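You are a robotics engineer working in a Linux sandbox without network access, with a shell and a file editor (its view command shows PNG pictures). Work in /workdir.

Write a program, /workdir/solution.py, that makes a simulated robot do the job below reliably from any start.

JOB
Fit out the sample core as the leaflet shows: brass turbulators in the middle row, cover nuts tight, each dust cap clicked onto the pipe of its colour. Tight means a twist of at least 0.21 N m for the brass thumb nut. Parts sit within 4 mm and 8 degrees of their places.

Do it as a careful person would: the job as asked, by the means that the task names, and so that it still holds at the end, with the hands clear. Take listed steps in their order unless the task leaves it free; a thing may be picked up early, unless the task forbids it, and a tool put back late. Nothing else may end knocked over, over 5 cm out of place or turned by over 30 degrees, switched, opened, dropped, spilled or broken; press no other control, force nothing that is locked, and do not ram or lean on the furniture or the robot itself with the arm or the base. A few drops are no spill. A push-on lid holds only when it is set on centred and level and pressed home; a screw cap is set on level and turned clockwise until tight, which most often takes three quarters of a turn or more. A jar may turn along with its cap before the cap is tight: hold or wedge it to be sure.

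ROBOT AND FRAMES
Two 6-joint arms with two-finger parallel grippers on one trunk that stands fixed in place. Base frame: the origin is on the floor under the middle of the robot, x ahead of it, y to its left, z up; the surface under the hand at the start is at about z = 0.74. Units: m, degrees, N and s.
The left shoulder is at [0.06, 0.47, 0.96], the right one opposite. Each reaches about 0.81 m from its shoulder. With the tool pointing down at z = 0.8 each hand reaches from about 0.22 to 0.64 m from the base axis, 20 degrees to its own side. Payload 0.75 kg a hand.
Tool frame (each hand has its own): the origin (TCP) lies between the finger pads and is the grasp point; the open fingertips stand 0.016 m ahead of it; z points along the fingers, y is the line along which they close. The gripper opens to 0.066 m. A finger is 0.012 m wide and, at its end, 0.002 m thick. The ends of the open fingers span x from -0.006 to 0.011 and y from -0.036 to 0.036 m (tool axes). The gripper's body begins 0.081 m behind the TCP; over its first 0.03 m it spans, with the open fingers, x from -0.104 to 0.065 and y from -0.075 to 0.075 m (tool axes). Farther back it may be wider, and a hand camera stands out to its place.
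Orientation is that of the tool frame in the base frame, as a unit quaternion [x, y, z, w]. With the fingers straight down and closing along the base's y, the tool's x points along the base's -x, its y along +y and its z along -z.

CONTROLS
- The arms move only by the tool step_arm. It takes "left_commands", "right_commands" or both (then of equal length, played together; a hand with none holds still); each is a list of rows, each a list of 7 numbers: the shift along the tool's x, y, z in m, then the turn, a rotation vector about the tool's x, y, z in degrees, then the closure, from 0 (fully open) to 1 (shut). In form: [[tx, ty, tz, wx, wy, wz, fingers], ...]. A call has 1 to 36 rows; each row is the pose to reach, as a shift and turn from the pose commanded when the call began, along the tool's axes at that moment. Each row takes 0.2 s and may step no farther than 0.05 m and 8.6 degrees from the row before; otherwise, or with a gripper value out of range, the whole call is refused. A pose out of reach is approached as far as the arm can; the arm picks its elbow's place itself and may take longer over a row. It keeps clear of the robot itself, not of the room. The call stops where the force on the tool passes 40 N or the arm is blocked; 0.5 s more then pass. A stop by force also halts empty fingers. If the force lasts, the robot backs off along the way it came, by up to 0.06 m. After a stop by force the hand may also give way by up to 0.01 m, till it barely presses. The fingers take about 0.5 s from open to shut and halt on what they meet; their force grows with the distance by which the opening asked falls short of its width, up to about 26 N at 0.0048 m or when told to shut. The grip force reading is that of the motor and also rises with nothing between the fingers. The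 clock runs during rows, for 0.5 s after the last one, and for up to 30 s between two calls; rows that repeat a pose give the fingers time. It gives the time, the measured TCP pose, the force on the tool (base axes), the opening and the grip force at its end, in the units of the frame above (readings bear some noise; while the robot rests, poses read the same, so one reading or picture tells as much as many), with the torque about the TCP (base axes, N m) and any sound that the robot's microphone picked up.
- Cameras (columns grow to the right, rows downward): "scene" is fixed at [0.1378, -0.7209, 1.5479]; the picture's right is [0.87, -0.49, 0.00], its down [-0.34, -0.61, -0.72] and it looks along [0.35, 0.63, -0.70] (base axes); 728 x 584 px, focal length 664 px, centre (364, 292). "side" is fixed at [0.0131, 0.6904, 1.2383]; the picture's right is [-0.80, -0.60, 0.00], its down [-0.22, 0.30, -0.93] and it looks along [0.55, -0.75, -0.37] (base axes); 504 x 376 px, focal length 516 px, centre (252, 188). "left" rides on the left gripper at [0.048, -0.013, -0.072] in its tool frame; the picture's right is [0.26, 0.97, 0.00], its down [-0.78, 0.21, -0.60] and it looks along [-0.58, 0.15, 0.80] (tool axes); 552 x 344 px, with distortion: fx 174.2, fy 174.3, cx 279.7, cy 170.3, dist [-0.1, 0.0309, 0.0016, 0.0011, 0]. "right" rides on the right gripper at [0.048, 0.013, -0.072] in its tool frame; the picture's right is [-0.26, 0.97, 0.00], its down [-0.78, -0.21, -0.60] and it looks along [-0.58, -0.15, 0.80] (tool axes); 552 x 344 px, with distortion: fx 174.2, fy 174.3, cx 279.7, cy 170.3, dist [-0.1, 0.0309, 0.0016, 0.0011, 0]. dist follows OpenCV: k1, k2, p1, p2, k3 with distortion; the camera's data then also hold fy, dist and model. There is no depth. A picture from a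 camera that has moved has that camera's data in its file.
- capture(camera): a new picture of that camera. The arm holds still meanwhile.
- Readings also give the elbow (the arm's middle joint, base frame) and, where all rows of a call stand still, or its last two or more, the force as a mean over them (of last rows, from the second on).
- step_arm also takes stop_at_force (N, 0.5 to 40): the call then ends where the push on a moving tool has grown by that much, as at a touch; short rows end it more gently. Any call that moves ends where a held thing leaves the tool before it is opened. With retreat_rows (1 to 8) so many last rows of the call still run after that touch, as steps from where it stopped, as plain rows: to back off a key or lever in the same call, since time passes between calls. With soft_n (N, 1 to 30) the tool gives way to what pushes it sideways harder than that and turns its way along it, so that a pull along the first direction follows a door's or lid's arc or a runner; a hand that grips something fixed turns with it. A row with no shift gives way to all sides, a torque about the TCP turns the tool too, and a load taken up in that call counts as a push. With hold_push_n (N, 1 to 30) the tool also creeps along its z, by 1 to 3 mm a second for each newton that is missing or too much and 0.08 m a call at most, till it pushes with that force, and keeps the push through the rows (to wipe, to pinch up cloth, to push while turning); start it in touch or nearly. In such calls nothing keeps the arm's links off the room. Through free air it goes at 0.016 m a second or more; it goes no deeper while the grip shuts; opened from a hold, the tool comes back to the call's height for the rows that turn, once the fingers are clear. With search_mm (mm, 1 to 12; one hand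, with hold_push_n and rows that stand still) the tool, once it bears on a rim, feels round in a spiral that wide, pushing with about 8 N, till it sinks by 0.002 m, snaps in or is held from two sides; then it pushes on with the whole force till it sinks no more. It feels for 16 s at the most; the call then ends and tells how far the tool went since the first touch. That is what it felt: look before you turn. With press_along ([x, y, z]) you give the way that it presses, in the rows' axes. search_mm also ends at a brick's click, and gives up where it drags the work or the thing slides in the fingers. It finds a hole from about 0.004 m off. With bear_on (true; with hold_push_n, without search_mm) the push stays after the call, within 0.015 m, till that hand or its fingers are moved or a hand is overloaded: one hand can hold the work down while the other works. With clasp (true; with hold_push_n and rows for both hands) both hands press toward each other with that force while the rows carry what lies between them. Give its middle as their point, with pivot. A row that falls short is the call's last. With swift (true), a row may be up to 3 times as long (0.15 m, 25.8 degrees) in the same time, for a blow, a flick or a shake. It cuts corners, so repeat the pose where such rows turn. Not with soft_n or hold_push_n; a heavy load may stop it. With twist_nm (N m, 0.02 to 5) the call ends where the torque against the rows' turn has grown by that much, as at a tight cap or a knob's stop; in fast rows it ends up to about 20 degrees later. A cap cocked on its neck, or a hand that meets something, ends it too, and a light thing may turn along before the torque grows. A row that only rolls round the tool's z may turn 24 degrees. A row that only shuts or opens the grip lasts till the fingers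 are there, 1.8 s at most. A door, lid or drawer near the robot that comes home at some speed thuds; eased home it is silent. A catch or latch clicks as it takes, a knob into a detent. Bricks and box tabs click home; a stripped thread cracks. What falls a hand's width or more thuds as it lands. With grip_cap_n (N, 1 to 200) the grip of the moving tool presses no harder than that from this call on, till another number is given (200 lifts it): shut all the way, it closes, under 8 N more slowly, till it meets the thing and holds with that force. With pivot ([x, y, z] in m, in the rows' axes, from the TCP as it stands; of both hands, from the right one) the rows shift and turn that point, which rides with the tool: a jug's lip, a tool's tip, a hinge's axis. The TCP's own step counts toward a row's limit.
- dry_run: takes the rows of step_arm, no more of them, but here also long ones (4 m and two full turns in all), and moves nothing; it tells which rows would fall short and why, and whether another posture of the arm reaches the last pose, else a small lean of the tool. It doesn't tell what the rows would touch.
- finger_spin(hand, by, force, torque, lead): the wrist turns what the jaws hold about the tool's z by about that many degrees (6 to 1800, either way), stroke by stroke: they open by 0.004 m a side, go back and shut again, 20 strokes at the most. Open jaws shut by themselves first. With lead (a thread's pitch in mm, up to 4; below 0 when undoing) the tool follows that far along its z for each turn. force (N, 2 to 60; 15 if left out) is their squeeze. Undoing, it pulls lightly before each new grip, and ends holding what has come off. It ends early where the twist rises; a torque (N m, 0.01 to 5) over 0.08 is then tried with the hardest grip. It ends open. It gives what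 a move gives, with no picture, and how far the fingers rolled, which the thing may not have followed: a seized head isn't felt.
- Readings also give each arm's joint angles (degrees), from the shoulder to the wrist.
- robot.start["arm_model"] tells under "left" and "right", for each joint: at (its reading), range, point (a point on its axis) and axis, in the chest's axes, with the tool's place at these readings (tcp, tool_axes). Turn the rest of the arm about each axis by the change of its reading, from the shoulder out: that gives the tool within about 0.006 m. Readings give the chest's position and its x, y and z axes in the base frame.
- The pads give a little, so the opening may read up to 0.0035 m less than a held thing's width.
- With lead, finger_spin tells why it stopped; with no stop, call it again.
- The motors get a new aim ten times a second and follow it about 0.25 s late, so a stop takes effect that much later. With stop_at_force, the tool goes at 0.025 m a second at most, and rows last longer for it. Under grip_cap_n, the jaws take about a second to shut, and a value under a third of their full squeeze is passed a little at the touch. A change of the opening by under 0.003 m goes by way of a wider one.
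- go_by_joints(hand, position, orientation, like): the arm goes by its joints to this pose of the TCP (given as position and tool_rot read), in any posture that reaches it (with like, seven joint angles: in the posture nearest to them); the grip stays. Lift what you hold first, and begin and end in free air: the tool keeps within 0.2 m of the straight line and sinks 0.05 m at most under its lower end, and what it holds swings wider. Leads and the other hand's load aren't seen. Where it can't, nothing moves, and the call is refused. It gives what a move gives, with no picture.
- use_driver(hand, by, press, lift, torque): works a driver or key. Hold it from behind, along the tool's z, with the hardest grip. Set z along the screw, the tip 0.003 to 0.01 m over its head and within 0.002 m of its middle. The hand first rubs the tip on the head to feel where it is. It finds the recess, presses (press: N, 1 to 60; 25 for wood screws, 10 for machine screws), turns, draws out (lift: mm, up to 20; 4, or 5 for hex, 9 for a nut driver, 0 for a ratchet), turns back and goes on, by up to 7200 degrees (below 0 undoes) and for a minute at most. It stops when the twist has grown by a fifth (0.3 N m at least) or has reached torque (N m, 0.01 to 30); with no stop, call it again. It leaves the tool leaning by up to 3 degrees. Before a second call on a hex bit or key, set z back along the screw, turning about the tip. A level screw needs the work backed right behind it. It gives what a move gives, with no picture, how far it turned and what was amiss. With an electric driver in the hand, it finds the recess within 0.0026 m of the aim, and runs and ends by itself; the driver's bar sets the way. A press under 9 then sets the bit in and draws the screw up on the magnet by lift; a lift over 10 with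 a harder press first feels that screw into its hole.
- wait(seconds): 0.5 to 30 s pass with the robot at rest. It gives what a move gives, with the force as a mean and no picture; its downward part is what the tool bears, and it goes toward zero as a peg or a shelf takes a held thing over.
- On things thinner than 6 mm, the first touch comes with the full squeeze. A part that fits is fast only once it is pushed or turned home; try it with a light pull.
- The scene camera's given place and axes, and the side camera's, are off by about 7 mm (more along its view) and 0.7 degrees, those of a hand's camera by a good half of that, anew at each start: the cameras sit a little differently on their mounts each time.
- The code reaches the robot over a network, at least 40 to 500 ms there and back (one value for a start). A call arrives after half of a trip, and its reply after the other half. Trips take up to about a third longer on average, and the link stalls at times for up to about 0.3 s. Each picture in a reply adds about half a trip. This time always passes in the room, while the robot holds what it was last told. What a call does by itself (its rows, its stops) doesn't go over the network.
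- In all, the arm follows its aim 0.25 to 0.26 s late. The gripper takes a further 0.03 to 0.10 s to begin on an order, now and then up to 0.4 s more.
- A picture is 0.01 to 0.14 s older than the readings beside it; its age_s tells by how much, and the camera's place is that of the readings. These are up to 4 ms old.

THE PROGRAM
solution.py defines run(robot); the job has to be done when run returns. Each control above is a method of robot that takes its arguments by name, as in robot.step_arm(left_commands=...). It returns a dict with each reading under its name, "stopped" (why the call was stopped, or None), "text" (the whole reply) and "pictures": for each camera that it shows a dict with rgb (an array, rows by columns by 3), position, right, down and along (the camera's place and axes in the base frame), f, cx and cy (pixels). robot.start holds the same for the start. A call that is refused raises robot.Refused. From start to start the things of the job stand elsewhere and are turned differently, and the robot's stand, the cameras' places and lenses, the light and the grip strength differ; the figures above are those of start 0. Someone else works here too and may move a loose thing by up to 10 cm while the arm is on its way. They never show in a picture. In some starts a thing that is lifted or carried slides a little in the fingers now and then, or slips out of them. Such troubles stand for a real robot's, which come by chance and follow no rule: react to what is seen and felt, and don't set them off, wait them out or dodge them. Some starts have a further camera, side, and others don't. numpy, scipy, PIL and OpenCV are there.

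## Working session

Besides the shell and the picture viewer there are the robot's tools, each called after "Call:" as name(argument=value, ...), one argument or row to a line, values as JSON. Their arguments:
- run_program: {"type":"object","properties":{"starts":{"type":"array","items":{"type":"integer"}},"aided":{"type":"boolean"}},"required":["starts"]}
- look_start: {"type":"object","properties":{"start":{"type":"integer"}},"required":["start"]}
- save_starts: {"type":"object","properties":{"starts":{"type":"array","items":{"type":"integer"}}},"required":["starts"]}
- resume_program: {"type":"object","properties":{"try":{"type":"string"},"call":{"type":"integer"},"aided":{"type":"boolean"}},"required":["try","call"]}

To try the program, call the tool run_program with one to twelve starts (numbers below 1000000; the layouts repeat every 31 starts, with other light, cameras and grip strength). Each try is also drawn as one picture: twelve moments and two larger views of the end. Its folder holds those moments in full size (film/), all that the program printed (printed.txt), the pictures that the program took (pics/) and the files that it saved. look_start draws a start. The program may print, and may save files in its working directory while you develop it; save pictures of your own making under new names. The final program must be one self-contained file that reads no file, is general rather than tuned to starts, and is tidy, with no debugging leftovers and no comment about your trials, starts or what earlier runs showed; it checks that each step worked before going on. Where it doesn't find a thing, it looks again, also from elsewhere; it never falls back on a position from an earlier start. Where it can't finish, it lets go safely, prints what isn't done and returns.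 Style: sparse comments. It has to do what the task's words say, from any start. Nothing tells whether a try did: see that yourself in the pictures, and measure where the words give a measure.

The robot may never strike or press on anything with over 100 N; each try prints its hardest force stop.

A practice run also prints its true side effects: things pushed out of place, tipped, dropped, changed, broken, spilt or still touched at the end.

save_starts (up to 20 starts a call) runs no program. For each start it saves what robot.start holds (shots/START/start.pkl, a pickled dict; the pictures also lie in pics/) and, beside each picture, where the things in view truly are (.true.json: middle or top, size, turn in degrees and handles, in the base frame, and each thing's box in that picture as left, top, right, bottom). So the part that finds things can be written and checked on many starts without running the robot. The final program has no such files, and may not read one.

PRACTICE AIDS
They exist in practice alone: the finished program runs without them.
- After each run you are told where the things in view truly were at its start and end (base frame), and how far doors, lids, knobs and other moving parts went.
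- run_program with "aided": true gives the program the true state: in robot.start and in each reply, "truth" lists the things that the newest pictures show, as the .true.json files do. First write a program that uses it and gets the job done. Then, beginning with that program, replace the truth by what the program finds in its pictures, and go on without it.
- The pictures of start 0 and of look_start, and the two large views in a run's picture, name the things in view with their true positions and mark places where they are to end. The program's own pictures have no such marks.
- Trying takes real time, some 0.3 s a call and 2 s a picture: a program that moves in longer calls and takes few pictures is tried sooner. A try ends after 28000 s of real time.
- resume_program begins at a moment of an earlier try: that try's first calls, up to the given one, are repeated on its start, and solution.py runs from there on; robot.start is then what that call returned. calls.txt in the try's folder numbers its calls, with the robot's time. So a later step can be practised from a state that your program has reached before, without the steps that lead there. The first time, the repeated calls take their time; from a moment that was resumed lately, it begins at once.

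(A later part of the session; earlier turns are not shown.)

```bash
cd /workdir; ls; wc -l src/*.py; cat src/h_small.py
```

```text
a1.py
arm0.py
blade.pkl
body.py
bundle.py
cam.py
clean.sh
corefits.pkl
cores.pkl
dev.py
ed.py
harness.py
head.py
hues.pkl
kin.py
kinfit.pkl
lg.sh
m1.py
m2.py
m3.py
m4.py
m5.py
mk.sh
mock.py
mont.py
nl.sh
nudge_old.txt
o0.txt
o1.txt
pics
runs
shots
sm.sh
solution.py
spots.pkl
src
src_bak1
src_bak2
src_bak3
start0
t1.py
t10.py
t11.py
t12.py
t13.py
t2.py
t20.py
t21.py
t22.py
t23.py
t24.py
t25.py
t26.py
t3.py
t30.py
t31.py
t32.py
t33.py
t34.py
t35.py
t36.py
t37.py
t38.py
t39.py
t4.py
t40.py
t41.py
t42.py
t43.py
t44.py
t45.py
t5.py
t50.py
t51.py
t52.py
t6.py
t60.py
t61.py
t62.py
t63.py
t64.py
t65.py
t66.py
t67.py
t68.py
t69.py
t7.py
t70.py
t71.py
t72.py
t73.py
t74.py
t75.py
t76.py
t77.py
t78.py
t8.py
t9.py
v
x1.py
x10.py
x11.py
x12.py
x13.py
x14.py
x15.py
x16.py
x17.py
x18.py
x19.py
x2.py
x20.py
x21.py
x3.py
x4.py
x5.py
x6.py
x7.py
x8.py
  109 src/a_geo.py
  272 src/b_view.py
  281 src/c_parts.py
  414 src/d_arm.py
  237 src/e_bench.py
  207 src/f_turb.py
  177 src/g_plates.py
  337 src/h_small.py
   33 src/i_run.py
 2067 total


# ---------------------------------------------------------------- nuts and caps

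PITCH, TIGHT = 1.25 * MM, 0.21
AZIMUTHS = np.arange(0, 360, 10) * DEG
FORWARD, BACKWARD = 54 * DEG, -36 * DEG


@functools.cache
def side_grip(lean, depth):
    """The tool's pose on an upright round thing, in the frame of its top face, with the fingertips this far down it."""
    T = tab_grip(lean)
    return frame(-(T[:3, :3] @ PAD) * (X + Y) + (T[2, 3] - TIP_GAP - depth) * Z, T[:3, :3])


def circling(radius):
    """A level path that winds out to a radius and back."""
    return [radius * np.sin(a / 4) ** 2 * heading(a) for a in np.linspace(0, 2 * TURN, 21 if radius else 1)]


class Fitting:
    """A nut or a cap on its way from the table to the top of a post; its frame is in its top face."""

    def __init__(self, bench, kind, post):
        self.bench, self.kind, self.post = bench, kind, post
        self.top = put(bench.core, post)
        self.wide = 2 * kind.radius + 0.014
        self.arm = self.held = None
        self.misses = []

    def grip(self, lean):
        return side_grip(lean, self.depth)

    def grip_on(self, part, azimuth, lean):
        """The tool's pose on a part that is on the table."""
        tips = (self.kind.height - self.depth, self.kind.radius - 6.5 * MM, 2.5 * MM)[part.turns]
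        return flat([*part.p[:2], TABLE + tips], azimuth) @ side_grip(lean, 0.0)

    def veiled(self, arm, part, azimuth, lean):
        """How much of a part is hidden from the hand that waits over it."""
        eye = (self.grip_on(part, azimuth, lean) @ arm.mount)[:3, 3] + 0.04 * Z
        return part.veiled(eye, self.bench.all_blocks(part))

    def drawback(self, arm, part, lean, azimuth):
        """What speaks against a grip: a poor view, or its likeness to one that has failed."""
        unlike = np.array([norm(leaning(azimuth, lean) - R) for R in self.misses])
        return 12 * self.veiled(arm, part, azimuth, lean) ** 2 + 3 * np.exp(-(unlike / 0.6) ** 2).sum()

    def pick(self, arm, part, azimuth, lean):
        self.arm, bench = arm, self.bench
        self.misses.append(leaning(azimuth, lean))
        seen = self.veiled(arm, part, azimuth, lean) > 0.55 and bench.examine(part, True)
        bench.call_on(arm)
        arm.travel(shifted(self.grip_on(part, azimuth, lean), 0.04 * Z), bench.floor, self.wide)
        seen = seen or bench.confirm(part, arm.look(), True)
        bench.lying.remove(seen)
        azimuth += wrap(seen.yaw - part.yaw)
        arm.dock(self.grip_on(seen, azimuth, lean), [PAD], np.array([26, 14, 5, 0]) * MM, 0.8 * MM, 2)
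        T = seen.T if seen.turns == 1 else Loose(self.kind, seen.p, azimuth, seen.turns).T
        across = put(inv(arm.tool) @ T, self.kind.rims)[:, 1]
        self.held = shifted(arm.take(T, self.kind.rims, np.ptp(across) - MM), -(across.min() + across.max()) / 2 * Y)
        self.misses.pop()
        arm.go(shifted(arm.tool, 0.04 * Z), pace=0.012, hold=0)

    def hover(self, goal):
        """Brings the tool over a pose, and makes sure how the part lies in the fingers."""
        arm = self.arm
        arm.travel(shifted(goal, 0.025 * Z), self.bench.floor)
        view, T = arm.look(), inv(arm.mount) @ self.held
        across = np.maximum(1 - unit(inv(T)[:3, 3]) ** 2, 0.25)
        sigma = np.r_[across * (2 * MM, 0.4 * MM, 2 * MM), 0.5 * DEG, 2 * DEG, 1e-3]
        fits = [refine(view, self.kind.model, start, sigma)
                for start in (T, search(view, self.kind.model, T, np.diag(1.5 * sigma), MM, 200))]
        self.held = arm.mount @ max(fits, key=lambda fit: fit.count + 5 * (fit is fits[0])).T
        view.hide(put(inv(arm.mount) @ self.held, self.kind.rims), 2)
        return view

    def over(self, p, azimuth):
        """The tool's pose that stands the held part on a point."""
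        return flat(p + self.kind.height * Z, azimuth) @ inv(self.held)

    def put_down(self, part, azimuth, lean):
        R = leaning(azimuth, lean)

        def goal():
            return frame(part.p - R @ put(self.held, -self.kind.wall / 2 * Z), R)

        self.hover(goal())
        self.arm.dock(goal(), [PAD], np.array([14, 6, 1, -2, -3]) * MM, 3 * MM, 0)
        self.arm.let_go(self.wide, 0.04)
        self.bench.remember(part)

    def ways_to_move(self, part, righting):
        """Azimuth and lean of each grip on a part, the lean to put it down with, and how it lies to the hand then."""
        carries = [] if righting else [(lean, lean) for lean in np.linspace(BACKWARD, FORWARD, 11)]
        for azimuth in part.yaw + np.arange(4) * TURN / 4 if part.turns == 1 else AZIMUTHS:
            for lean, after in [(BACKWARD, FORWARD), (FORWARD, BACKWARD)] + carries:
                x, y, z = np.rint(rot((lean - after) * Y) @ rot(-azimuth * Z) @ part.T[:3, 2]).astype(int)
                if lean == after or 1 - z < part.turns:
                    yield azimuth, lean, after, np.arctan2(y, x), 1 - z

    def plan_move_to(self, part, place, blocks):
        """How to bring a part to a place; one that has fallen over is given a quarter turn on the way, if it can be."""
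        def effort(arm, part, azimuth, lean):
            return arm.effort(self.grip_on(part, azimuth, lean), self.wide, blocks) + ((lean - 20 * DEG) / (50 * DEG)) ** 2

        @functools.cache
        def sequel(yaw, turns):
            return 8 + best(Loose(self.kind, place, yaw, turns), True)[0] if turns else 0

        @functools.cache
        def ending(arm, lean, skew, turns):
            ends = [(effort(arm, end, azimuth, lean), end, azimuth)
                    for azimuth in AZIMUTHS for end in [Loose(self.kind, place, azimuth + skew, turns)]]
            return min(((cost + sequel(round(end.yaw % TURN, 6) * (turns == 1), turns), end, azimuth, lean)
                        for cost, end, azimuth in ends if cost < np.inf), key=lambda end: end[0], default=(np.inf,))

        def best(part, righting):
            picks = [(effort(arm, part, azimuth, lean), arm, (part, azimuth, lean), then)
                     for arm in self.bench.arms for azimuth, lean, *then in self.ways_to_move(part, righting)]
            return min(((cost + end[0] + (0 if righting else self.drawback(arm, part, pick[2], pick[1])), arm, pick, end[1:])
                        for cost, arm, pick, then in picks if cost < np.inf for end in [ending(arm, *then)]),
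                       key=lambda plan: plan[0], default=(np.inf,))

        return best(part, False)

    def plan_move(self, part):
        blocks, plans = self.bench.all_blocks(part), []
        for place in [*self.bench.free_places(blocks)] + ([part.p] if part.turns else []):
            plans.append(self.plan_move_to(part, place, blocks))
            if plans[-1][0] < 8 + 8 * part.turns:
                break
        return min(plans, key=lambda plan: plan[0])

    def fetch(self):
        """Picks the part up with the arm and the lean that suit its place, and gives the azimuth to begin with.

        A part that has fallen over, or that only the other arm reaches, is first set upright between the arms.
        """
        bench = self.bench
        bench.find_round(self.kind)
        ends = {(arm, lean): self.way_on(arm, lean) for arm in bench.arms for lean in LEANS}
        least = min(cost for cost, _ in ends.values())
        if least == np.inf:
            raise Trouble("the place of the %s is out of reach" % self.kind.name)
        for moves in range(5):
            parts = bench.find_round(self.kind)
            plans = [(cost + first, (arm, part, pick, lean), azimuth) for (arm, lean), (cost, azimuth) in ends.items()
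                     if cost < least + 8 for part in parts if not part.turns
                     for first, pick in [arm.face(part.p + self.kind.wall / 2 * Z, self.grip(lean), bench.all_blocks(part),
                                                  lambda _: self.wide, functools.partial(self.drawback, arm, part, lean))]]
            cost, pick, azimuth = min(plans, key=lambda plan: plan[0], default=(np.inf, None, None))
            if cost < least + 10 or moves and cost < np.inf:
                self.pick(*pick)
                return azimuth
            parts = [bench.examine(part) if part.turns else part for part in parts]
            cost, *plan = min((self.plan_move(part) for part in parts), key=lambda plan: plan[0])
            if cost == np.inf:
                break
            self.pick(plan[0], *plan[1])
            self.put_down(*plan[2])
        raise Trouble("the %s is out of reach" % self.kind.name)

    def approach(self, azimuth):
        """Lowers the held part until it all but touches the post."""
        seat = frame((GASKET + COVER) * Z)
        cover = appears(self.hover(self.over(self.top, azimuth)), covered_model, self.bench.core @ seat)
        if cover is not None:
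            self.top = put(cover @ inv(seat), self.post)
        self.arm.dock(self.over(self.top, azimuth), put(self.held, [-self.kind.height * Z]),
                      np.array([16, 10, 6, 4]) * MM, 0.5 * MM, 3)
        self.arm.go(self.over(self.top - MM * Z, azimuth), pace=0.003, hold=1, lag=KEPT)

    def rub(self, radius, azimuth, force):
        """Circles the held part on the post's top, bearing lightly on it."""
        self.arm.go(*[self.over(self.top + d - MM * Z, azimuth) for d in circling(radius)], pace=0.003, lag=KEPT, press=force)

    def foot(self):
        """Where the held part's foot is, from the post's top."""
        return put(self.arm.tool @ self.held, -self.kind.height * Z) - self.top


class Nut(Fitting):
    depth, turned = 10.5 * MM, None

    def arc(self, arm, lean):
        """The azimuths through which the hand can swing about the stud, clockwise."""
        blocks, runs = self.bench.all_blocks(), [[]]
        for azimuth in arm.bearing(self.top) + np.arange(66, -67, -6) * DEG:
            T = flat(self.top + 6 * MM * Z, azimuth) @ self.grip(lean)
            if arm.strain(shifted(T, 0.012 * Z)) < 3.3 and arm.crowding(T, self.wide, blocks) < 1:
                runs[-1].append(azimuth)
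            else:
                runs.append([])
        return max(runs, key=len)

    def way_on(self, arm, lean):
        arc = self.arc(arm, lean)
        return (200 / len(arc) + (lean / (40 * DEG)) ** 2, arc) if len(arc) > 9 else (np.inf, None)

    def holds(self, azimuth):
        """Whether the stud keeps the nut from being shifted sideways."""
        feet = []
        for side in (1, -1, 0):
            self.arm.go(self.over(self.top + 5 * MM * side * heading(azimuth + TURN / 4), azimuth), pace=0.003, lag=KEPT)
            feet.append(self.foot())
        self.dbg('span %.1f' % (norm(feet[0] - feet[1]) / MM))
        return norm(feet[0] - feet[1]) < 5.5 * MM

    def start(self, arc):
        """Sets the nut on the stud, and turns it until the thread has taken it."""
        arm = self.arm
        for radius in np.array([0, 2.5, 3.5, 3, 4.5]) * MM:
            self.approach(arc[0])
            self.rub(radius, arc[0], 2.5)
            arm.follow(arm.joints([self.over(self.top - MM * Z, azimuth) for azimuth in arc]), press=2.5)
            self.dbg('first')
            if self.holds(arc[-1]):
                self.turned = arc[0] - arc[-1]
                return arm.let_go(self.wide - 0.003)
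        raise Trouble("a thumb nut does not take the thread")

    def stroke(self, arc, lean, twist):
        """Grips the nut at the start of an arc and turns it through that; True if this twist stops it."""
        arm, grip = self.arm, self.grip(lean)
        middle = self.top + (NUT - min(PITCH * self.turned / TURN, STUD - GASKET - COVER - MM) - MM) * Z
        now = arc[0] - (arc[0] + 0.5 - yaw_of(arm.tool @ inv(grip))) % TURN + 0.5
        back = np.linspace(now, arc[0], 2 + int(abs(now - arc[0]) / (7 * DEG)))
        arm.follow(arm.joints([flat(middle + MM * Z, azimuth) @ grip for azimuth in back]), 1 - (self.wide - 0.003) / OPEN)
        arm.grip(0, rows=3)
        if abs(arm.opening - 2 * NUT_RADIUS) > 6 * MM:
            self.turned = None
            raise Slipped("the thumb nut is not on its stud")
        A = arm.tool @ inv(grip)
        arm.follow(arm.joints([flat(middle, azimuth) @ grip for azimuth in arc[1:]]), hold=1, twist_nm=twist)
        B, stopped = arm.tool @ inv(grip), "torque" in (arm.stopped or "")
        turn = wrap(yaw_of(A) - yaw_of(B))
        self.turned += turn
        if turn > 40 * DEG and not stopped:  # the gripped nut leads the hand round the stud's true axis
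            R = rot(-turn * Z)[:2, :2]
            axis = np.linalg.solve(np.eye(2) - R, B[:2, 3] - R @ A[:2, 3])
            self.top[:2] += 0.6 * np.clip(axis - self.top[:2], -3 * MM, 3 * MM)
        self.dbg('stroke %.0f %.0f %s %.2f' % (self.turned / DEG, turn / DEG, stopped, twist))
        arm.grip(self.wide - 0.003, rows=2)
        return stopped

    def tighten(self):
        """Runs the nut down in long strokes, tightens it in short ones, and makes sure of the twist."""
        lean = min(LEANS, key=lambda lean: self.way_on(self.arm, lean)[0])
        arc = self.arc(self.arm, lean)
        if self.arm.tool[2, 3] > self.top[2] + 0.03:
            self.arm.travel(flat(self.top + NUT * Z, arc[0]) @ self.grip(lean), self.bench.floor, self.wide)
        shorts = [np.linspace(arc[0], arc[0] - 34 * DEG, 10) - ahead for ahead in np.array([0, 10, 20]) * DEG]
        while self.turned < 6.05 * TURN:
            if self.stroke(arc, lean, 0.15) and self.turned > 5.6 * TURN:
                break
        for _ in range(4):
            for short in 2 * shorts:
                self.stroke(short, lean, 0.5)
            if any(self.stroke(short, lean, TIGHT + 0.02) for short in shorts):
                return
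        raise Trouble("a thumb nut does not get tight")

    def fit(self):
        if self.turned is None:
            self.start(self.fetch())
        self.tighten()
        self.arm.let_go(self.wide, 0.04)
        self.bench.wanted.remove(self.kind)
        self.bench.standing.append(block(frame(self.top), (0, 0), 7 * MM, NUT_RADIUS))


class Cap(Fitting):
    depth, way = 9 * MM, None

    def __init__(self, bench, kind):
        super().__init__(bench, kind, bench.pipe_for(kind))

    def way_on(self, arm, lean):
        cost, azimuth = arm.face(self.top + 4 * MM * Z, self.grip(lean), self.bench.all_blocks(), lambda _: self.wide)
        return cost + (lean / (35 * DEG)) ** 2, azimuth

    def slip_on(self, azimuth):
        """Lowers the cap over the pipe, circling lightly while it rests on the rim."""
        for radius in np.array([0, 2, 3, 4, 5]) * MM:
            self.rub(radius, azimuth, 3)
            self.dbg('slip')
            if self.foot()[2] < -3 * MM:
                self.arm.go(self.over(self.top - 10 * MM * Z, azimuth), pace=0.003, lag=KEPT, press=2)
                self.dbg('on')
                if self.foot()[2] < -6.5 * MM:
                    return True
        return False

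    def press(self, forces):
        """Presses down ever harder until the cap snaps on, or the hand slides."""
        arm, start = self.arm, self.arm.tool
        arm.heard = ""
        for force in forces:
            arm.push(force)
            self.dbg('press %d' % force)
            if "snap" in arm.heard or norm((arm.tool - start)[:3, 3]) > 7 * MM:
                break
        arm.push(0)
        self.dbg('eased')

    def clicked(self):
        return self.arm.heard.rfind("snap") > self.arm.heard.rfind("pop")

    def thumb(self, azimuth, lean):
        """Presses on the cap's top with the shut fingertips."""
        arm = self.arm
        goal = tip_grip(self.top + (CAP - 12 * MM) * Z, azimuth, lean, 0.0)
        arm.travel(shifted(goal, 0.02 * Z), self.top[2] + 0.02, 0.0)
        arm.dock(goal, [PINCH], np.array([12, 6, 2, -2]) * MM, 2 * MM, 0)
        self.press((10, 16, 22, 28, 34))
        arm.go(shifted(arm.tool, 0.04 * Z), pace=0.012)

    def set_on(self, azimuth):
        for _ in range(3):
            self.approach(azimuth)
            if self.slip_on(azimuth):
                self.press((8, 12, 16, 20, 24))
                self.arm.let_go(self.wide - 0.004, 0.04)
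                return azimuth, np.arccos(-self.held[2, 2])
        raise Trouble("the %s does not go over its pipe" % self.kind.name)

    def fit(self):
        if self.way is None:
            self.way = self.set_on(self.fetch())
            self.bench.wanted.remove(self.kind)
            self.bench.standing.append(block(frame(self.top), (0, 0), CAP - 12 * MM, CAP_RADIUS))
        if not self.clicked():
            self.thumb(*self.way)
        if not self.clicked():
            raise Trouble("the %s is on its pipe, but no click was heard" % self.kind.name)
```

```bash
cd /workdir; cat src/a_geo.py src/d_arm.py
```

```text
"""Fits out the sample core: turbulators, gasket, cover, thumb nuts and dust caps.

The joints are soft and the readings are off, so every grasp and every seating is steered by
the hand's camera: edge models of the parts are fitted to its pictures.
"""
import contextlib
import functools

import cv2
import numpy as np
from scipy.spatial import ConvexHull
from scipy.spatial.transform import Rotation

MM = 1e-3
DEG = np.pi / 180
TURN = 2 * np.pi
X, Y, Z = np.eye(3)


class Trouble(Exception):
    """A step did not work out."""


class Slipped(Trouble):
    """A part has left the fingers, or was not where they closed."""


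# ---------------------------------------------------------------- frames

def rot(w):
    return cv2.Rodrigues(np.asarray(w, float))[0]


def rotvec(R):
    return Rotation.from_matrix(R).as_rotvec()


def squared_up(M):
    u, _, v = np.linalg.svd(np.asarray(M, float))
    return u @ v


def frame(p=(0, 0, 0), R=np.eye(3)):
    T = np.eye(4)
    T[:3, :3], T[:3, 3] = R, p
    return T


def flat(p, yaw=0.0):
    return frame(p, rot(Z * yaw))


def inv(T):
    return frame(-T[:3, :3].T @ T[:3, 3], T[:3, :3].T)


def put(T, P):
    return np.asarray(P, float) @ T[:3, :3].T + T[:3, 3]


def twist(x):
    return frame(x[:3], rot(x[3:]))


def untwist(T):
    return np.r_[T[:3, 3], rotvec(T[:3, :3])]


def shifted(T, d):
    return frame(T[:3, 3] + d, T[:3, :3])


def yaw_of(T):
    return np.arctan2(T[1, 0], T[0, 0])


def levelled(T):
    return flat(T[:3, 3], yaw_of(T))


def tilt_of(T):
    return np.arccos(np.clip(T[2, 2], -1, 1))


def wrap(a, period=2 * np.pi):
    return (a + period / 2) % period - period / 2


def unit(v):
    return v / np.maximum(np.linalg.norm(v, axis=-1, keepdims=True), 1e-12)


def norm(v):
    return float(np.linalg.norm(v))


def heading(a):
    return np.array([np.cos(a), np.sin(a), 0.0])


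def leaning(azimuth, lean):
    """Tool axes: fingers down, leaning toward the azimuth, closing level, camera underneath."""
    return rot(Z * azimuth) @ rot(-Y * lean) @ np.diag([-1.0, 1, -1])


def sigmas(shift, turn):
    return np.r_[np.ones(3) * shift, np.ones(3) * turn]




# ---------------------------------------------------------------- arms

WRIST = 0.2
STRETCH = 0.593
OPEN = 0.066
LIFTABLE = 1.33
TRUNK = 0.179
FOREARM_ROLL = 125 * DEG
FRESH, FELT, KEPT = range(3)


class Chain:
    """An arm's kinematics."""

    def __init__(self, model, chest):
        self.used = [i for i, axis in enumerate(model["axis"]) if norm(axis) > 0.5]
        self.at = np.radians(model["at"])[self.used]
        self.limits = np.radians(model["range"])[self.used]
        self.axes = unit(np.array(model["axis"])[self.used])
        self.points = np.array(model["point"])[self.used] + chest
        self.tcp = frame(chest + model["tcp"], squared_up(np.transpose(model["tool_axes"])))
        self.shoulder = self.points[1]

    def forward(self, q):
        T, axes, points = np.eye(4), [], []
        for axis, point, turn in zip(self.axes, self.points, q - self.at):
            axes.append(T[:3, :3] @ axis)
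            points.append(put(T, point))
            R = rot(axis * turn)
            T = T @ frame(point - R @ point, R)
        return T @ self.tcp, np.array(axes), np.array(points)

    def misfit(self, T, q):
        now, axes, points = self.forward(q)
        return (np.r_[T[:3, 3] - now[:3, 3], rotvec(T[:3, :3] @ now[:3, :3].T)],
                np.vstack([np.cross(axes, now[:3, 3] - points).T, axes.T]))

    def inverse(self, T, q):
        for _ in range(60):
            miss, J = self.misfit(T, q)
            if np.abs(miss).max() < 1e-6:
                return q
            step = np.linalg.solve(J.T @ J + 1e-7 * np.eye(6), J.T @ miss)
            q = q + step * min(1.0, 0.25 / np.abs(step).max())
        raise Trouble("a pose is out of reach")

    def toward(self, T, q, ease=0.1):
        """The next joint angles on a path; a nearly straight wrist gives up some turn rather than spin."""
        weight, rolls, start = sigmas(30, 1) ** 2, np.array([0, 0, 0, 1, 0, 1]), q
        for _ in range(30):
            miss, J = self.misfit(T, q)
            hold = rolls * max(0.0, ease - 0.4 * min(abs(q[4]), abs(start[4]))) ** 2 + 1e-7
            step = np.linalg.solve(J.T * weight @ J + np.diag(hold), J.T * weight @ miss + hold * (start - q))
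            q = q + step * min(1.0, 0.25 / max(np.abs(step).max(), 1e-9))
            if np.abs(step).max() < 1e-6:
                break
        if norm(miss[:3]) > 2 * MM:
            raise Trouble("a pose is out of reach")
        return q

    def carry(self, q, wrist):
        """Brings the wrist to a point by the three great joints."""
        q = q.copy()
        for _ in range(12):
            now, axes, points = self.forward(q)
            at = put(now, -WRIST * Z)
            if norm(wrist - at) < 1e-5:
                break
            step = np.linalg.solve(np.cross(axes[:3], at - points[:3]).T, wrist - at)
            q[:3] += step * min(1.0, 0.3 / np.abs(step).max())
        return q

    def posture(self, T):
        """The joint angles for a pose, with the elbow up and the forearm rolled least."""
        to, home = (put(P, -WRIST * Z) - self.shoulder for P in (T, self.tcp))
        if norm(to) > STRETCH + 0.009:
            raise Trouble("a pose is out of reach")
        q = self.at.copy()
        q[0] += wrap(np.arctan2(to[1], to[0]) - np.arctan2(home[1], home[0])) * self.axes[0, 2]
        q = self.carry(q, self.shoulder + to)
        q[3:] = 0, 0.7, 0
        q = wrap(self.inverse(T, q))
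        return wrap(q * (1, 1, 1, 1, -1, 1) + np.array([0, 0, 0, np.pi, 0, np.pi])) if abs(q[3]) > FOREARM_ROLL else q


def steps_to(length, step):
    n = int(np.ceil(length / step)) if length > MM else 0
    return [length * (k + 1) / n for k in range(n)]


def between(A, B, t):
    """A pose on the way from A to B; the wrist goes straight, so it stays within reach."""
    R = A[:3, :3] @ rot(t * rotvec(A[:3, :3].T @ B[:3, :3]))
    return frame((1 - t) * put(A, -WRIST * Z) + t * put(B, -WRIST * Z) + WRIST * R[:, 2], R)


def apart(A, B, shift, turn):
    """How many steps of this shift and turn lie between two poses."""
    d = untwist(inv(A) @ B)
    return max(norm(d[:3]) / shift, norm(d[3:]) / turn)


class Arm:
    """One arm, moved in true poses: the joints' offsets, their sag and their friction are made up for."""

    DEAD = np.array([0.012, 0.02, 0.025, 0.05, 0.05, 0.08]) * DEG
    GIVE = np.array([0.22, 0.19, 0.15, 0.7, 0.7, 4.0]) * DEG

    def __init__(self, robot, side):
        self.robot, self.side = robot, side
        self.sign = 1 if side == "left" else -1
        self.chain = Chain(robot.start["arm_model"][side], np.round(robot.start["chest position"], 2))
        self.offset, self.way, self.extra = np.zeros((3, 6))
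        self.closure = self.weight = self.width = 0.0
        self.heard, self.source = "", None
        cloud = hand_cloud(OPEN, self.sign)[0]
        self.hull, self.load, self.stopped = cloud[ConvexHull(cloud).vertices], np.zeros((0, 3)), None
        self.note(robot.wait(seconds=1.0))
        view = View(robot.capture(camera=side)["pictures"][side])
        self.mount = self.mount_read = inv(self.chain.forward(self.q)[0]) @ view.read
        self.swing_to(self.q)

    def note(self, reply):
        self.reply = reply
        read = frame(reply[self.side + "_position"], Rotation.from_quat(reply[self.side + "_tool_rot"]).as_matrix())
        self.q = self.chain.inverse(read, np.radians(reply[self.side + "_joint angles"])[self.chain.used])
        self.opening = reply[self.side + "_opening"]
        self.force = np.array(reply[self.side + "_force"])
        self.listen(reply)

    def listen(self, reply):
        self.heard += "".join(line for line in reply["text"].splitlines() if line.startswith("heard"))

    @property
    def tool(self):
        return self.chain.forward(self.q + self.offset)[0]

    def bearing(self, p):
        d = p - self.chain.shoulder
        return np.arctan2(d[1], d[0])

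    def stretch(self, T):
        return norm(put(T, -WRIST * Z) - self.chain.shoulder)

    def links(self, T):
        """The elbow and the wrist in a pose, from the shoulder."""
        wrist = put(T, -WRIST * Z) - self.chain.shoulder
        up = np.arcsin(wrist[2] / norm(wrist)) + np.arccos(min(norm(wrist) / 0.606, 1))
        return 0.303 * (np.cos(up) * unit(wrist * (X + Y)) + np.sin(up) * Z), wrist

    def strain(self, T):
        """How awkward a pose is for the arm: stretched, cramped, near the trunk, or with the wrist straight or wound up."""
        elbow, wrist = self.links(T)
        pitch = unit(np.cross(wrist - elbow, T[:3, 2]))
        pitch *= 1 if pitch @ unit(np.cross(Z, wrist)) > np.cos(FOREARM_ROLL) else -1
        bend, roll = np.degrees(np.arccos(np.clip([unit(wrist - elbow) @ T[:3, 2], pitch @ T[:3, 1]], -1, 1)))
        slope = np.degrees(np.arcsin(elbow[2] / norm(elbow)))
        room = (self.hull @ T[0, :3]).min() + T[0, 3] - TRUNK
        if norm(wrist) > STRETCH or slope < 14 or room < 0 or bend > 116 or roll > 165:
            return np.inf
        excess = ((norm(wrist) - 0.55) / 0.02, (0.28 - norm(wrist)) / 0.04, (24 - bend) / 6, (bend - 85) / 10,
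                  (roll - 140) / 12, (20 - slope) / 4, (0.02 - room) / 0.01)
        return float(np.sum(np.maximum(excess, 0) ** 2))

    def burden(self, T, weight=None):
        """The moment on the shoulder in kg m. Not far past LIFTABLE it holds the arm but cannot raise it."""
        reaches = [norm(p[:2]) for p in (*self.links(T), T[:3, 3] - self.chain.shoulder)]
        return np.dot(reaches, (1.14, 1.18, 0.48 + (self.weight if weight is None else weight)))

    def hoisted(self, T, height):
        """A pose raised by the elbow alone."""
        elbow, wrist = self.links(T)
        out = np.sqrt(norm(wrist - elbow) ** 2 - ((wrist - elbow)[2] + height) ** 2) - norm((wrist - elbow)[:2])
        return shifted(T, height * Z + out * unit(wrist * (X + Y)))

    def crowding(self, T, opening, blocks):
        """How close the hand comes to things in a pose."""
        P, room = hand_cloud(round(opening, 3), self.sign)
        share = (gaps(put(T, P), blocks) / room).min()
        return np.inf if share < 0.3 else 9 * max(1 - share, 0) ** 2

    def effort(self, T, opening, blocks):
        cost = max(self.strain(T), self.strain(shifted(T, 0.06 * Z)))
        return cost + self.crowding(T, opening, blocks) if cost < 25 else np.inf

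    def face(self, p, grip, blocks, opening_of, cost_of=lambda azimuth: 0, lift=0.06):
        """The cheapest azimuth for a grip on an upright thing at a point: cost and azimuth."""
        options = []
        for turn in np.arange(-110, 111, 5) * DEG:
            azimuth = self.bearing(p) + turn
            T = flat(p, azimuth) @ grip
            cost = cost_of(azimuth) + (turn / (70 * DEG)) ** 2 + max(self.strain(T), self.strain(shifted(T, lift * Z)))
            options.append((cost, azimuth, T))
        best = (np.inf, None)
        for cost, azimuth, T in sorted(options, key=lambda option: option[0]):
            if cost >= best[0]:
                break
            best = min(best, (cost + self.crowding(T, opening_of(azimuth), blocks), azimuth), key=lambda o: o[0])
        return best

    def look(self):
        reply = self.robot.capture(camera=self.side)
        self.listen(reply)
        view = View(reply["pictures"][self.side])
        view.q = self.q = self.chain.inverse(view.read @ inv(self.mount_read), self.q)
        view.pose = self.tool @ self.mount
        for side in (-1, 1):
            for hull in FINGER_HULLS:
                view.hide(put(inv(self.mount), filled(finger_points(self.opening, side, hull))))
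        return view

    def joints(self, poses, start=None, ease=0.1):
        path = [self.q if start is None else start]
        for T in poses:
            q = self.chain.toward(T, path[-1] + self.offset, ease) - self.offset
            if np.any(np.abs(q - self.chain.limits.mean(1)) > np.ptp(self.chain.limits, axis=1) / 2 - 2 * DEG):
                raise Trouble("a joint would pass its limit")
            path.append(q)
        return path[1:]

    def swing_to(self, aim):
        """Goes by the joints; this also makes the motors' aim known again."""
        T, like = self.chain.forward(aim)[0], np.zeros(7)
        like[self.chain.used] = np.degrees(aim)
        self.note(self.robot.go_by_joints(hand=self.side, position=T[:3, 3].tolist(), like=like.tolist(),
                                          orientation=Rotation.from_matrix(T[:3, :3]).as_quat().tolist()))
        self.aim = aim

    def send(self, aims, closure=None, **options):
        """Plays the motors' aims, with more rows wherever a step is too long."""
        self.closure = self.closure if closure is None else float(np.clip(closure, 0, 1))
        steps, last = [], self.aim
        for aim in aims:
            n = 1 + int(apart(self.chain.forward(last)[0], self.chain.forward(aim)[0], 0.044, 7.8 * DEG))
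            steps += [last + (aim - last) * (k + 1) / n for k in range(n)]
            last = aim
        for first in range(0, len(steps), 36):
            poses, back = [self.chain.forward(q)[0] for q in steps[first:first + 36]], inv(self.chain.forward(self.aim)[0])
            rows = [(untwist(back @ T) / sigmas(1, DEG)).tolist() + [self.closure] for T in poses]
            self.note(self.robot.step_arm(**{self.side + "_commands": rows}, **options))
            self.stopped = self.reply["stopped"]
            if self.stopped:
                self.swing_to(self.q + self.lag(self.q)[0])
                break
            self.aim = self.chain.inverse(poses[-1], self.q)
        if len(self.load) and ("left the tool" in (self.stopped or "") or not self.spans(self.width)):
            raise Slipped("a part slipped from the %s hand" % self.side)

    def spans(self, width):
        """Whether the shut fingers have something of about this width between them."""
        return self.opening > 0.25 * MM and abs(self.opening - width) < 6 * MM

    def lag(self, q):
        """How far each motor trails its aim by the weight it bears, and by friction against the way it turns."""
        T = self.chain.forward(q)[0]
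        out, load = norm(self.links(T)[1][:2]), self.weight * norm((T[:3, 3] - self.chain.shoulder)[:2])
        return (np.array([0, 0.26 - 3.69 * out - 2.4 * load, -0.35 - 1.2 * load, 0, -0.3 - load, 0]) * DEG,
                np.array([0.13, 0.22 + 1.65 * out + 0.6 * load, 0.25, 0.08, 0.08, 0.08]) * DEG)

    def give(self, q, force):
        """How far past its place each soft joint is to be aimed for the pads to press down with a force."""
        T, axes, points = self.chain.forward(q + self.offset)
        return -force * self.GIVE * np.cross(axes, put(T, PAD) - points)[:, 2]

    def follow(self, path, closure=None, hold=2, lag=FRESH, press=0.0, **options):
        """Goes through the joint angles; each motor is aimed ahead by its lag: as reckoned, as felt now, or as before."""
        if lag != KEPT:
            sag, band = self.lag(self.q)
            self.extra = (self.aim - self.q - sag - self.way * band) * (lag == FELT)
        at, aim, aims = self.q, self.aim, []
        for last, goal in zip([self.q] + path, path):
            brisk = max(0.7, 14 * (1.47 - self.burden(self.chain.forward(last)[0]))) * DEG
            n = 1 + int(max(last[1] - goal[1], 0) / brisk)
            for q in np.linspace(last, goal, n + 1)[1:]:
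                moves = np.abs(q - at) > self.DEAD
                self.way = np.where(moves, np.sign(q - at), self.way)
                sag, band = self.lag(q)
                aim = np.where(moves, q + sag + self.extra + self.way * band + self.give(q, press), aim)
                at = np.where(moves, q, at)
                aims.append(aim)
        self.send(aims + [aim] * hold, closure, **options)

    def go(self, *goals, pace=0.035, **options):
        """Goes straight by way of the goals."""
        poses, last = [], self.tool
        for goal in goals:
            n = 1 + int(apart(last, goal, pace, min(7.5 * DEG, pace / 0.2)))
            poses += [between(last, goal, (k + 1) / n) for k in range(n)]
            last = goal
        self.follow(self.joints(poses), **options)

    def creep(self, shift, pace=0.006, hold=1, **options):
        """Shifts the tool a little, with the motors' lag taken as it is now."""
        self.go(shifted(self.tool, shift), pace=pace, hold=hold, lag=FELT, **options)

    def push(self, force):
        """Presses down where the tool is."""
        (sag, band), give = self.lag(self.q), self.give(self.q, force)
        self.way = np.clip(give / band, -1, 1)
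        aim = self.q + sag + self.way * band + give
        self.send([(self.aim + aim) / 2, aim, aim])

    def settle(self, point, target, heights, within=0.5 * MM, tries=3):
        """Lowers a point of the tool onto the vertical through a target, step by step."""
        for height in heights:
            self.creep((target + height * Z - put(self.tool, point)) * (0.75, 0.75, 0.85))
        for _ in range(tries):
            miss = target + heights[-1] * Z - put(self.tool, point)
            if norm(miss[:2]) < within and miss[2] > -1.5 * MM:
                break
            self.creep(0.75 * np.r_[miss[:2], min(miss[2], -0.4 * MM)])
        return put(self.tool, point) - target

    def dock(self, goal, points, heights, within=0.5 * MM, tries=4):
        """Lowers the tool toward a pose, step by step, until these points of it lie over their places."""
        for n, height in enumerate(list(heights) + [heights[-1]] * tries):
            miss = put(goal, points) + height * Z - put(self.tool, points)
            rise = miss[:, 2].mean()
            if n >= len(heights) and np.linalg.norm(miss[:, :2], axis=1).max() < within and rise > -1.5 * MM:
                break
            step = between(self.tool, shifted(goal, (height - max(rise + 0.4 * MM, 0)) * Z), 0.8)
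            if self.weight and self.burden(step) > LIFTABLE:
                step = shifted(step, min(0.0, 0.55 * (self.joints([step])[0] - self.q)[1]) * Z)
            self.go(step, pace=0.006, hold=1, lag=FELT)
        return put(self.tool, points) - put(goal, points)

    def lowest(self, T):
        return put(T, np.vstack([self.hull, self.load]))[:, 2].min()

    def travel(self, goal, floor, opening=None):
        """Rises, crosses by the joints with the hand and its load above a floor, and sinks to the goal."""
        closure = None if opening is None else 1 - opening / OPEN
        here, last = self.tool, self.chain.posture(goal) - self.offset
        rise = self.joints([shifted(here, h * Z) for h in steps_to(floor - self.lowest(here), 0.03)], None, 0.25)
        sink = self.joints([shifted(goal, h * Z) for h in steps_to(floor - self.lowest(goal), 0.025)], last, 0.25)
        start, (end, *sink) = (rise or [self.q])[-1], sink[::-1] + [last]
        n = 1 + int(max(np.abs((end - start) / np.radians([5, 6, 8, 12, 8, 12]))))
        cross = []
        for q in np.linspace(start, end, n + 1)[1:] + self.offset:
            T = self.chain.forward(q)[0]
            cross.append(self.chain.carry(q, put(T, -WRIST * Z) + max(0.0, floor - self.lowest(T)) * Z) - self.offset)
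        if rise and closure is not None:
            self.follow(rise, hold=0)
            rise = []
        self.follow(rise + cross + sink, closure)
        if self.stopped:
            raise Trouble("the %s arm was stopped on its way" % self.side)

    def grip(self, opening, rows=2, **options):
        self.send([self.aim] * rows, 1 - opening / OPEN, **options)

    def take(self, T, points, width):
        """Shuts the fingers on a part at T, and gives its pose in the tool's frame."""
        self.grip(0, rows=5)
        if not self.spans(width):
            raise Slipped("the %s hand missed a part" % self.side)
        held = inv(self.tool) @ T
        self.load, self.width, self.source = put(held, points), width, self.tool
        return held

    def let_go(self, opening, rise=0.0):
        self.load, self.weight = self.load[:0], 0.0
        self.grip(opening, rows=3)
        if rise:
            self.go(shifted(self.tool, rise * Z), pace=0.012)


class Survey:
    """Finds the core's place, the joints' offsets and the cameras' mounts from sightings of core and fingers."""

    def __init__(self, arms):
        self.arms = arms
        self.core = None
        self.sightings = []
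        self.mounts = {arm: np.zeros(6) for arm in arms}

    def add(self, arm, q, fit):
        """A sighting of the core, or of the fingers where q is None."""
        weight = np.linalg.inv(0.3 * fit.cov + np.diag(sigmas(0.25 * MM, 0.1 * DEG) ** 2))
        self.sightings.append((arm, q, fit.T, weight))
        for _ in range(3 if len(self.sightings) < 30 else 1):
            self.improve()

    def improve(self):
        sigma = np.r_[1, 1, 0.1 * MM, 1, np.tile(np.r_[np.array([1.5, 1, 1, 3, 3, 4]) * DEG,
                                                         2.5 * MM, 2.5 * MM, 4.5 * MM, [0.4 * DEG] * 3], 2)]
        state = np.concatenate([[0, 0, 0 if self.core is None else self.core[2, 3] - SHEET, 0]]
                               + [np.r_[arm.offset, self.mounts[arm]] for arm in self.arms])
        H, g = np.diag(sigma ** -2.0), -state / sigma ** 2
        for arm, q, seen, weight in self.sightings:
            J, at = np.zeros((6, len(state))), 4 + 12 * self.arms.index(arm)
            T = inv(arm.mount)
            if q is not None:
                tool, axes, points = arm.chain.forward(q + arm.offset)
                T = T @ inv(tool) @ self.core
                back = self.core[:3, :3].T
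                J[:3, :3], J[5, 3] = back, 1
                J[:, at:at + 6] = -np.vstack([back @ np.cross(axes, self.core[:3, 3] - points).T, back @ axes.T])
            back = T[:3, :3].T
            J[:3, at + 6:at + 9] = J[3:, at + 9:at + 12] = -back
            J[:3, at + 9:at + 12] = -back @ np.cross(np.eye(3), T[:3, 3]).T
            miss = untwist(inv(seen) @ T)
            trust = 1 / (1 + miss @ weight @ miss / 50) if len(self.sightings) > 14 else 1
            H += trust * J.T @ weight @ J
            g -= trust * J.T @ weight @ miss
        step = np.linalg.solve(H, g)
        if self.core is not None:
            self.core = flat(self.core[:3, 3] + step[:3], yaw_of(self.core) + step[3])
        for arm, d in zip(self.arms, step[4:].reshape(-1, 12)):
            arm.offset = arm.offset + d[:6]
            self.mounts[arm] = self.mounts[arm] + d[6:]
            arm.mount = arm.mount_read @ twist(self.mounts[arm])
```

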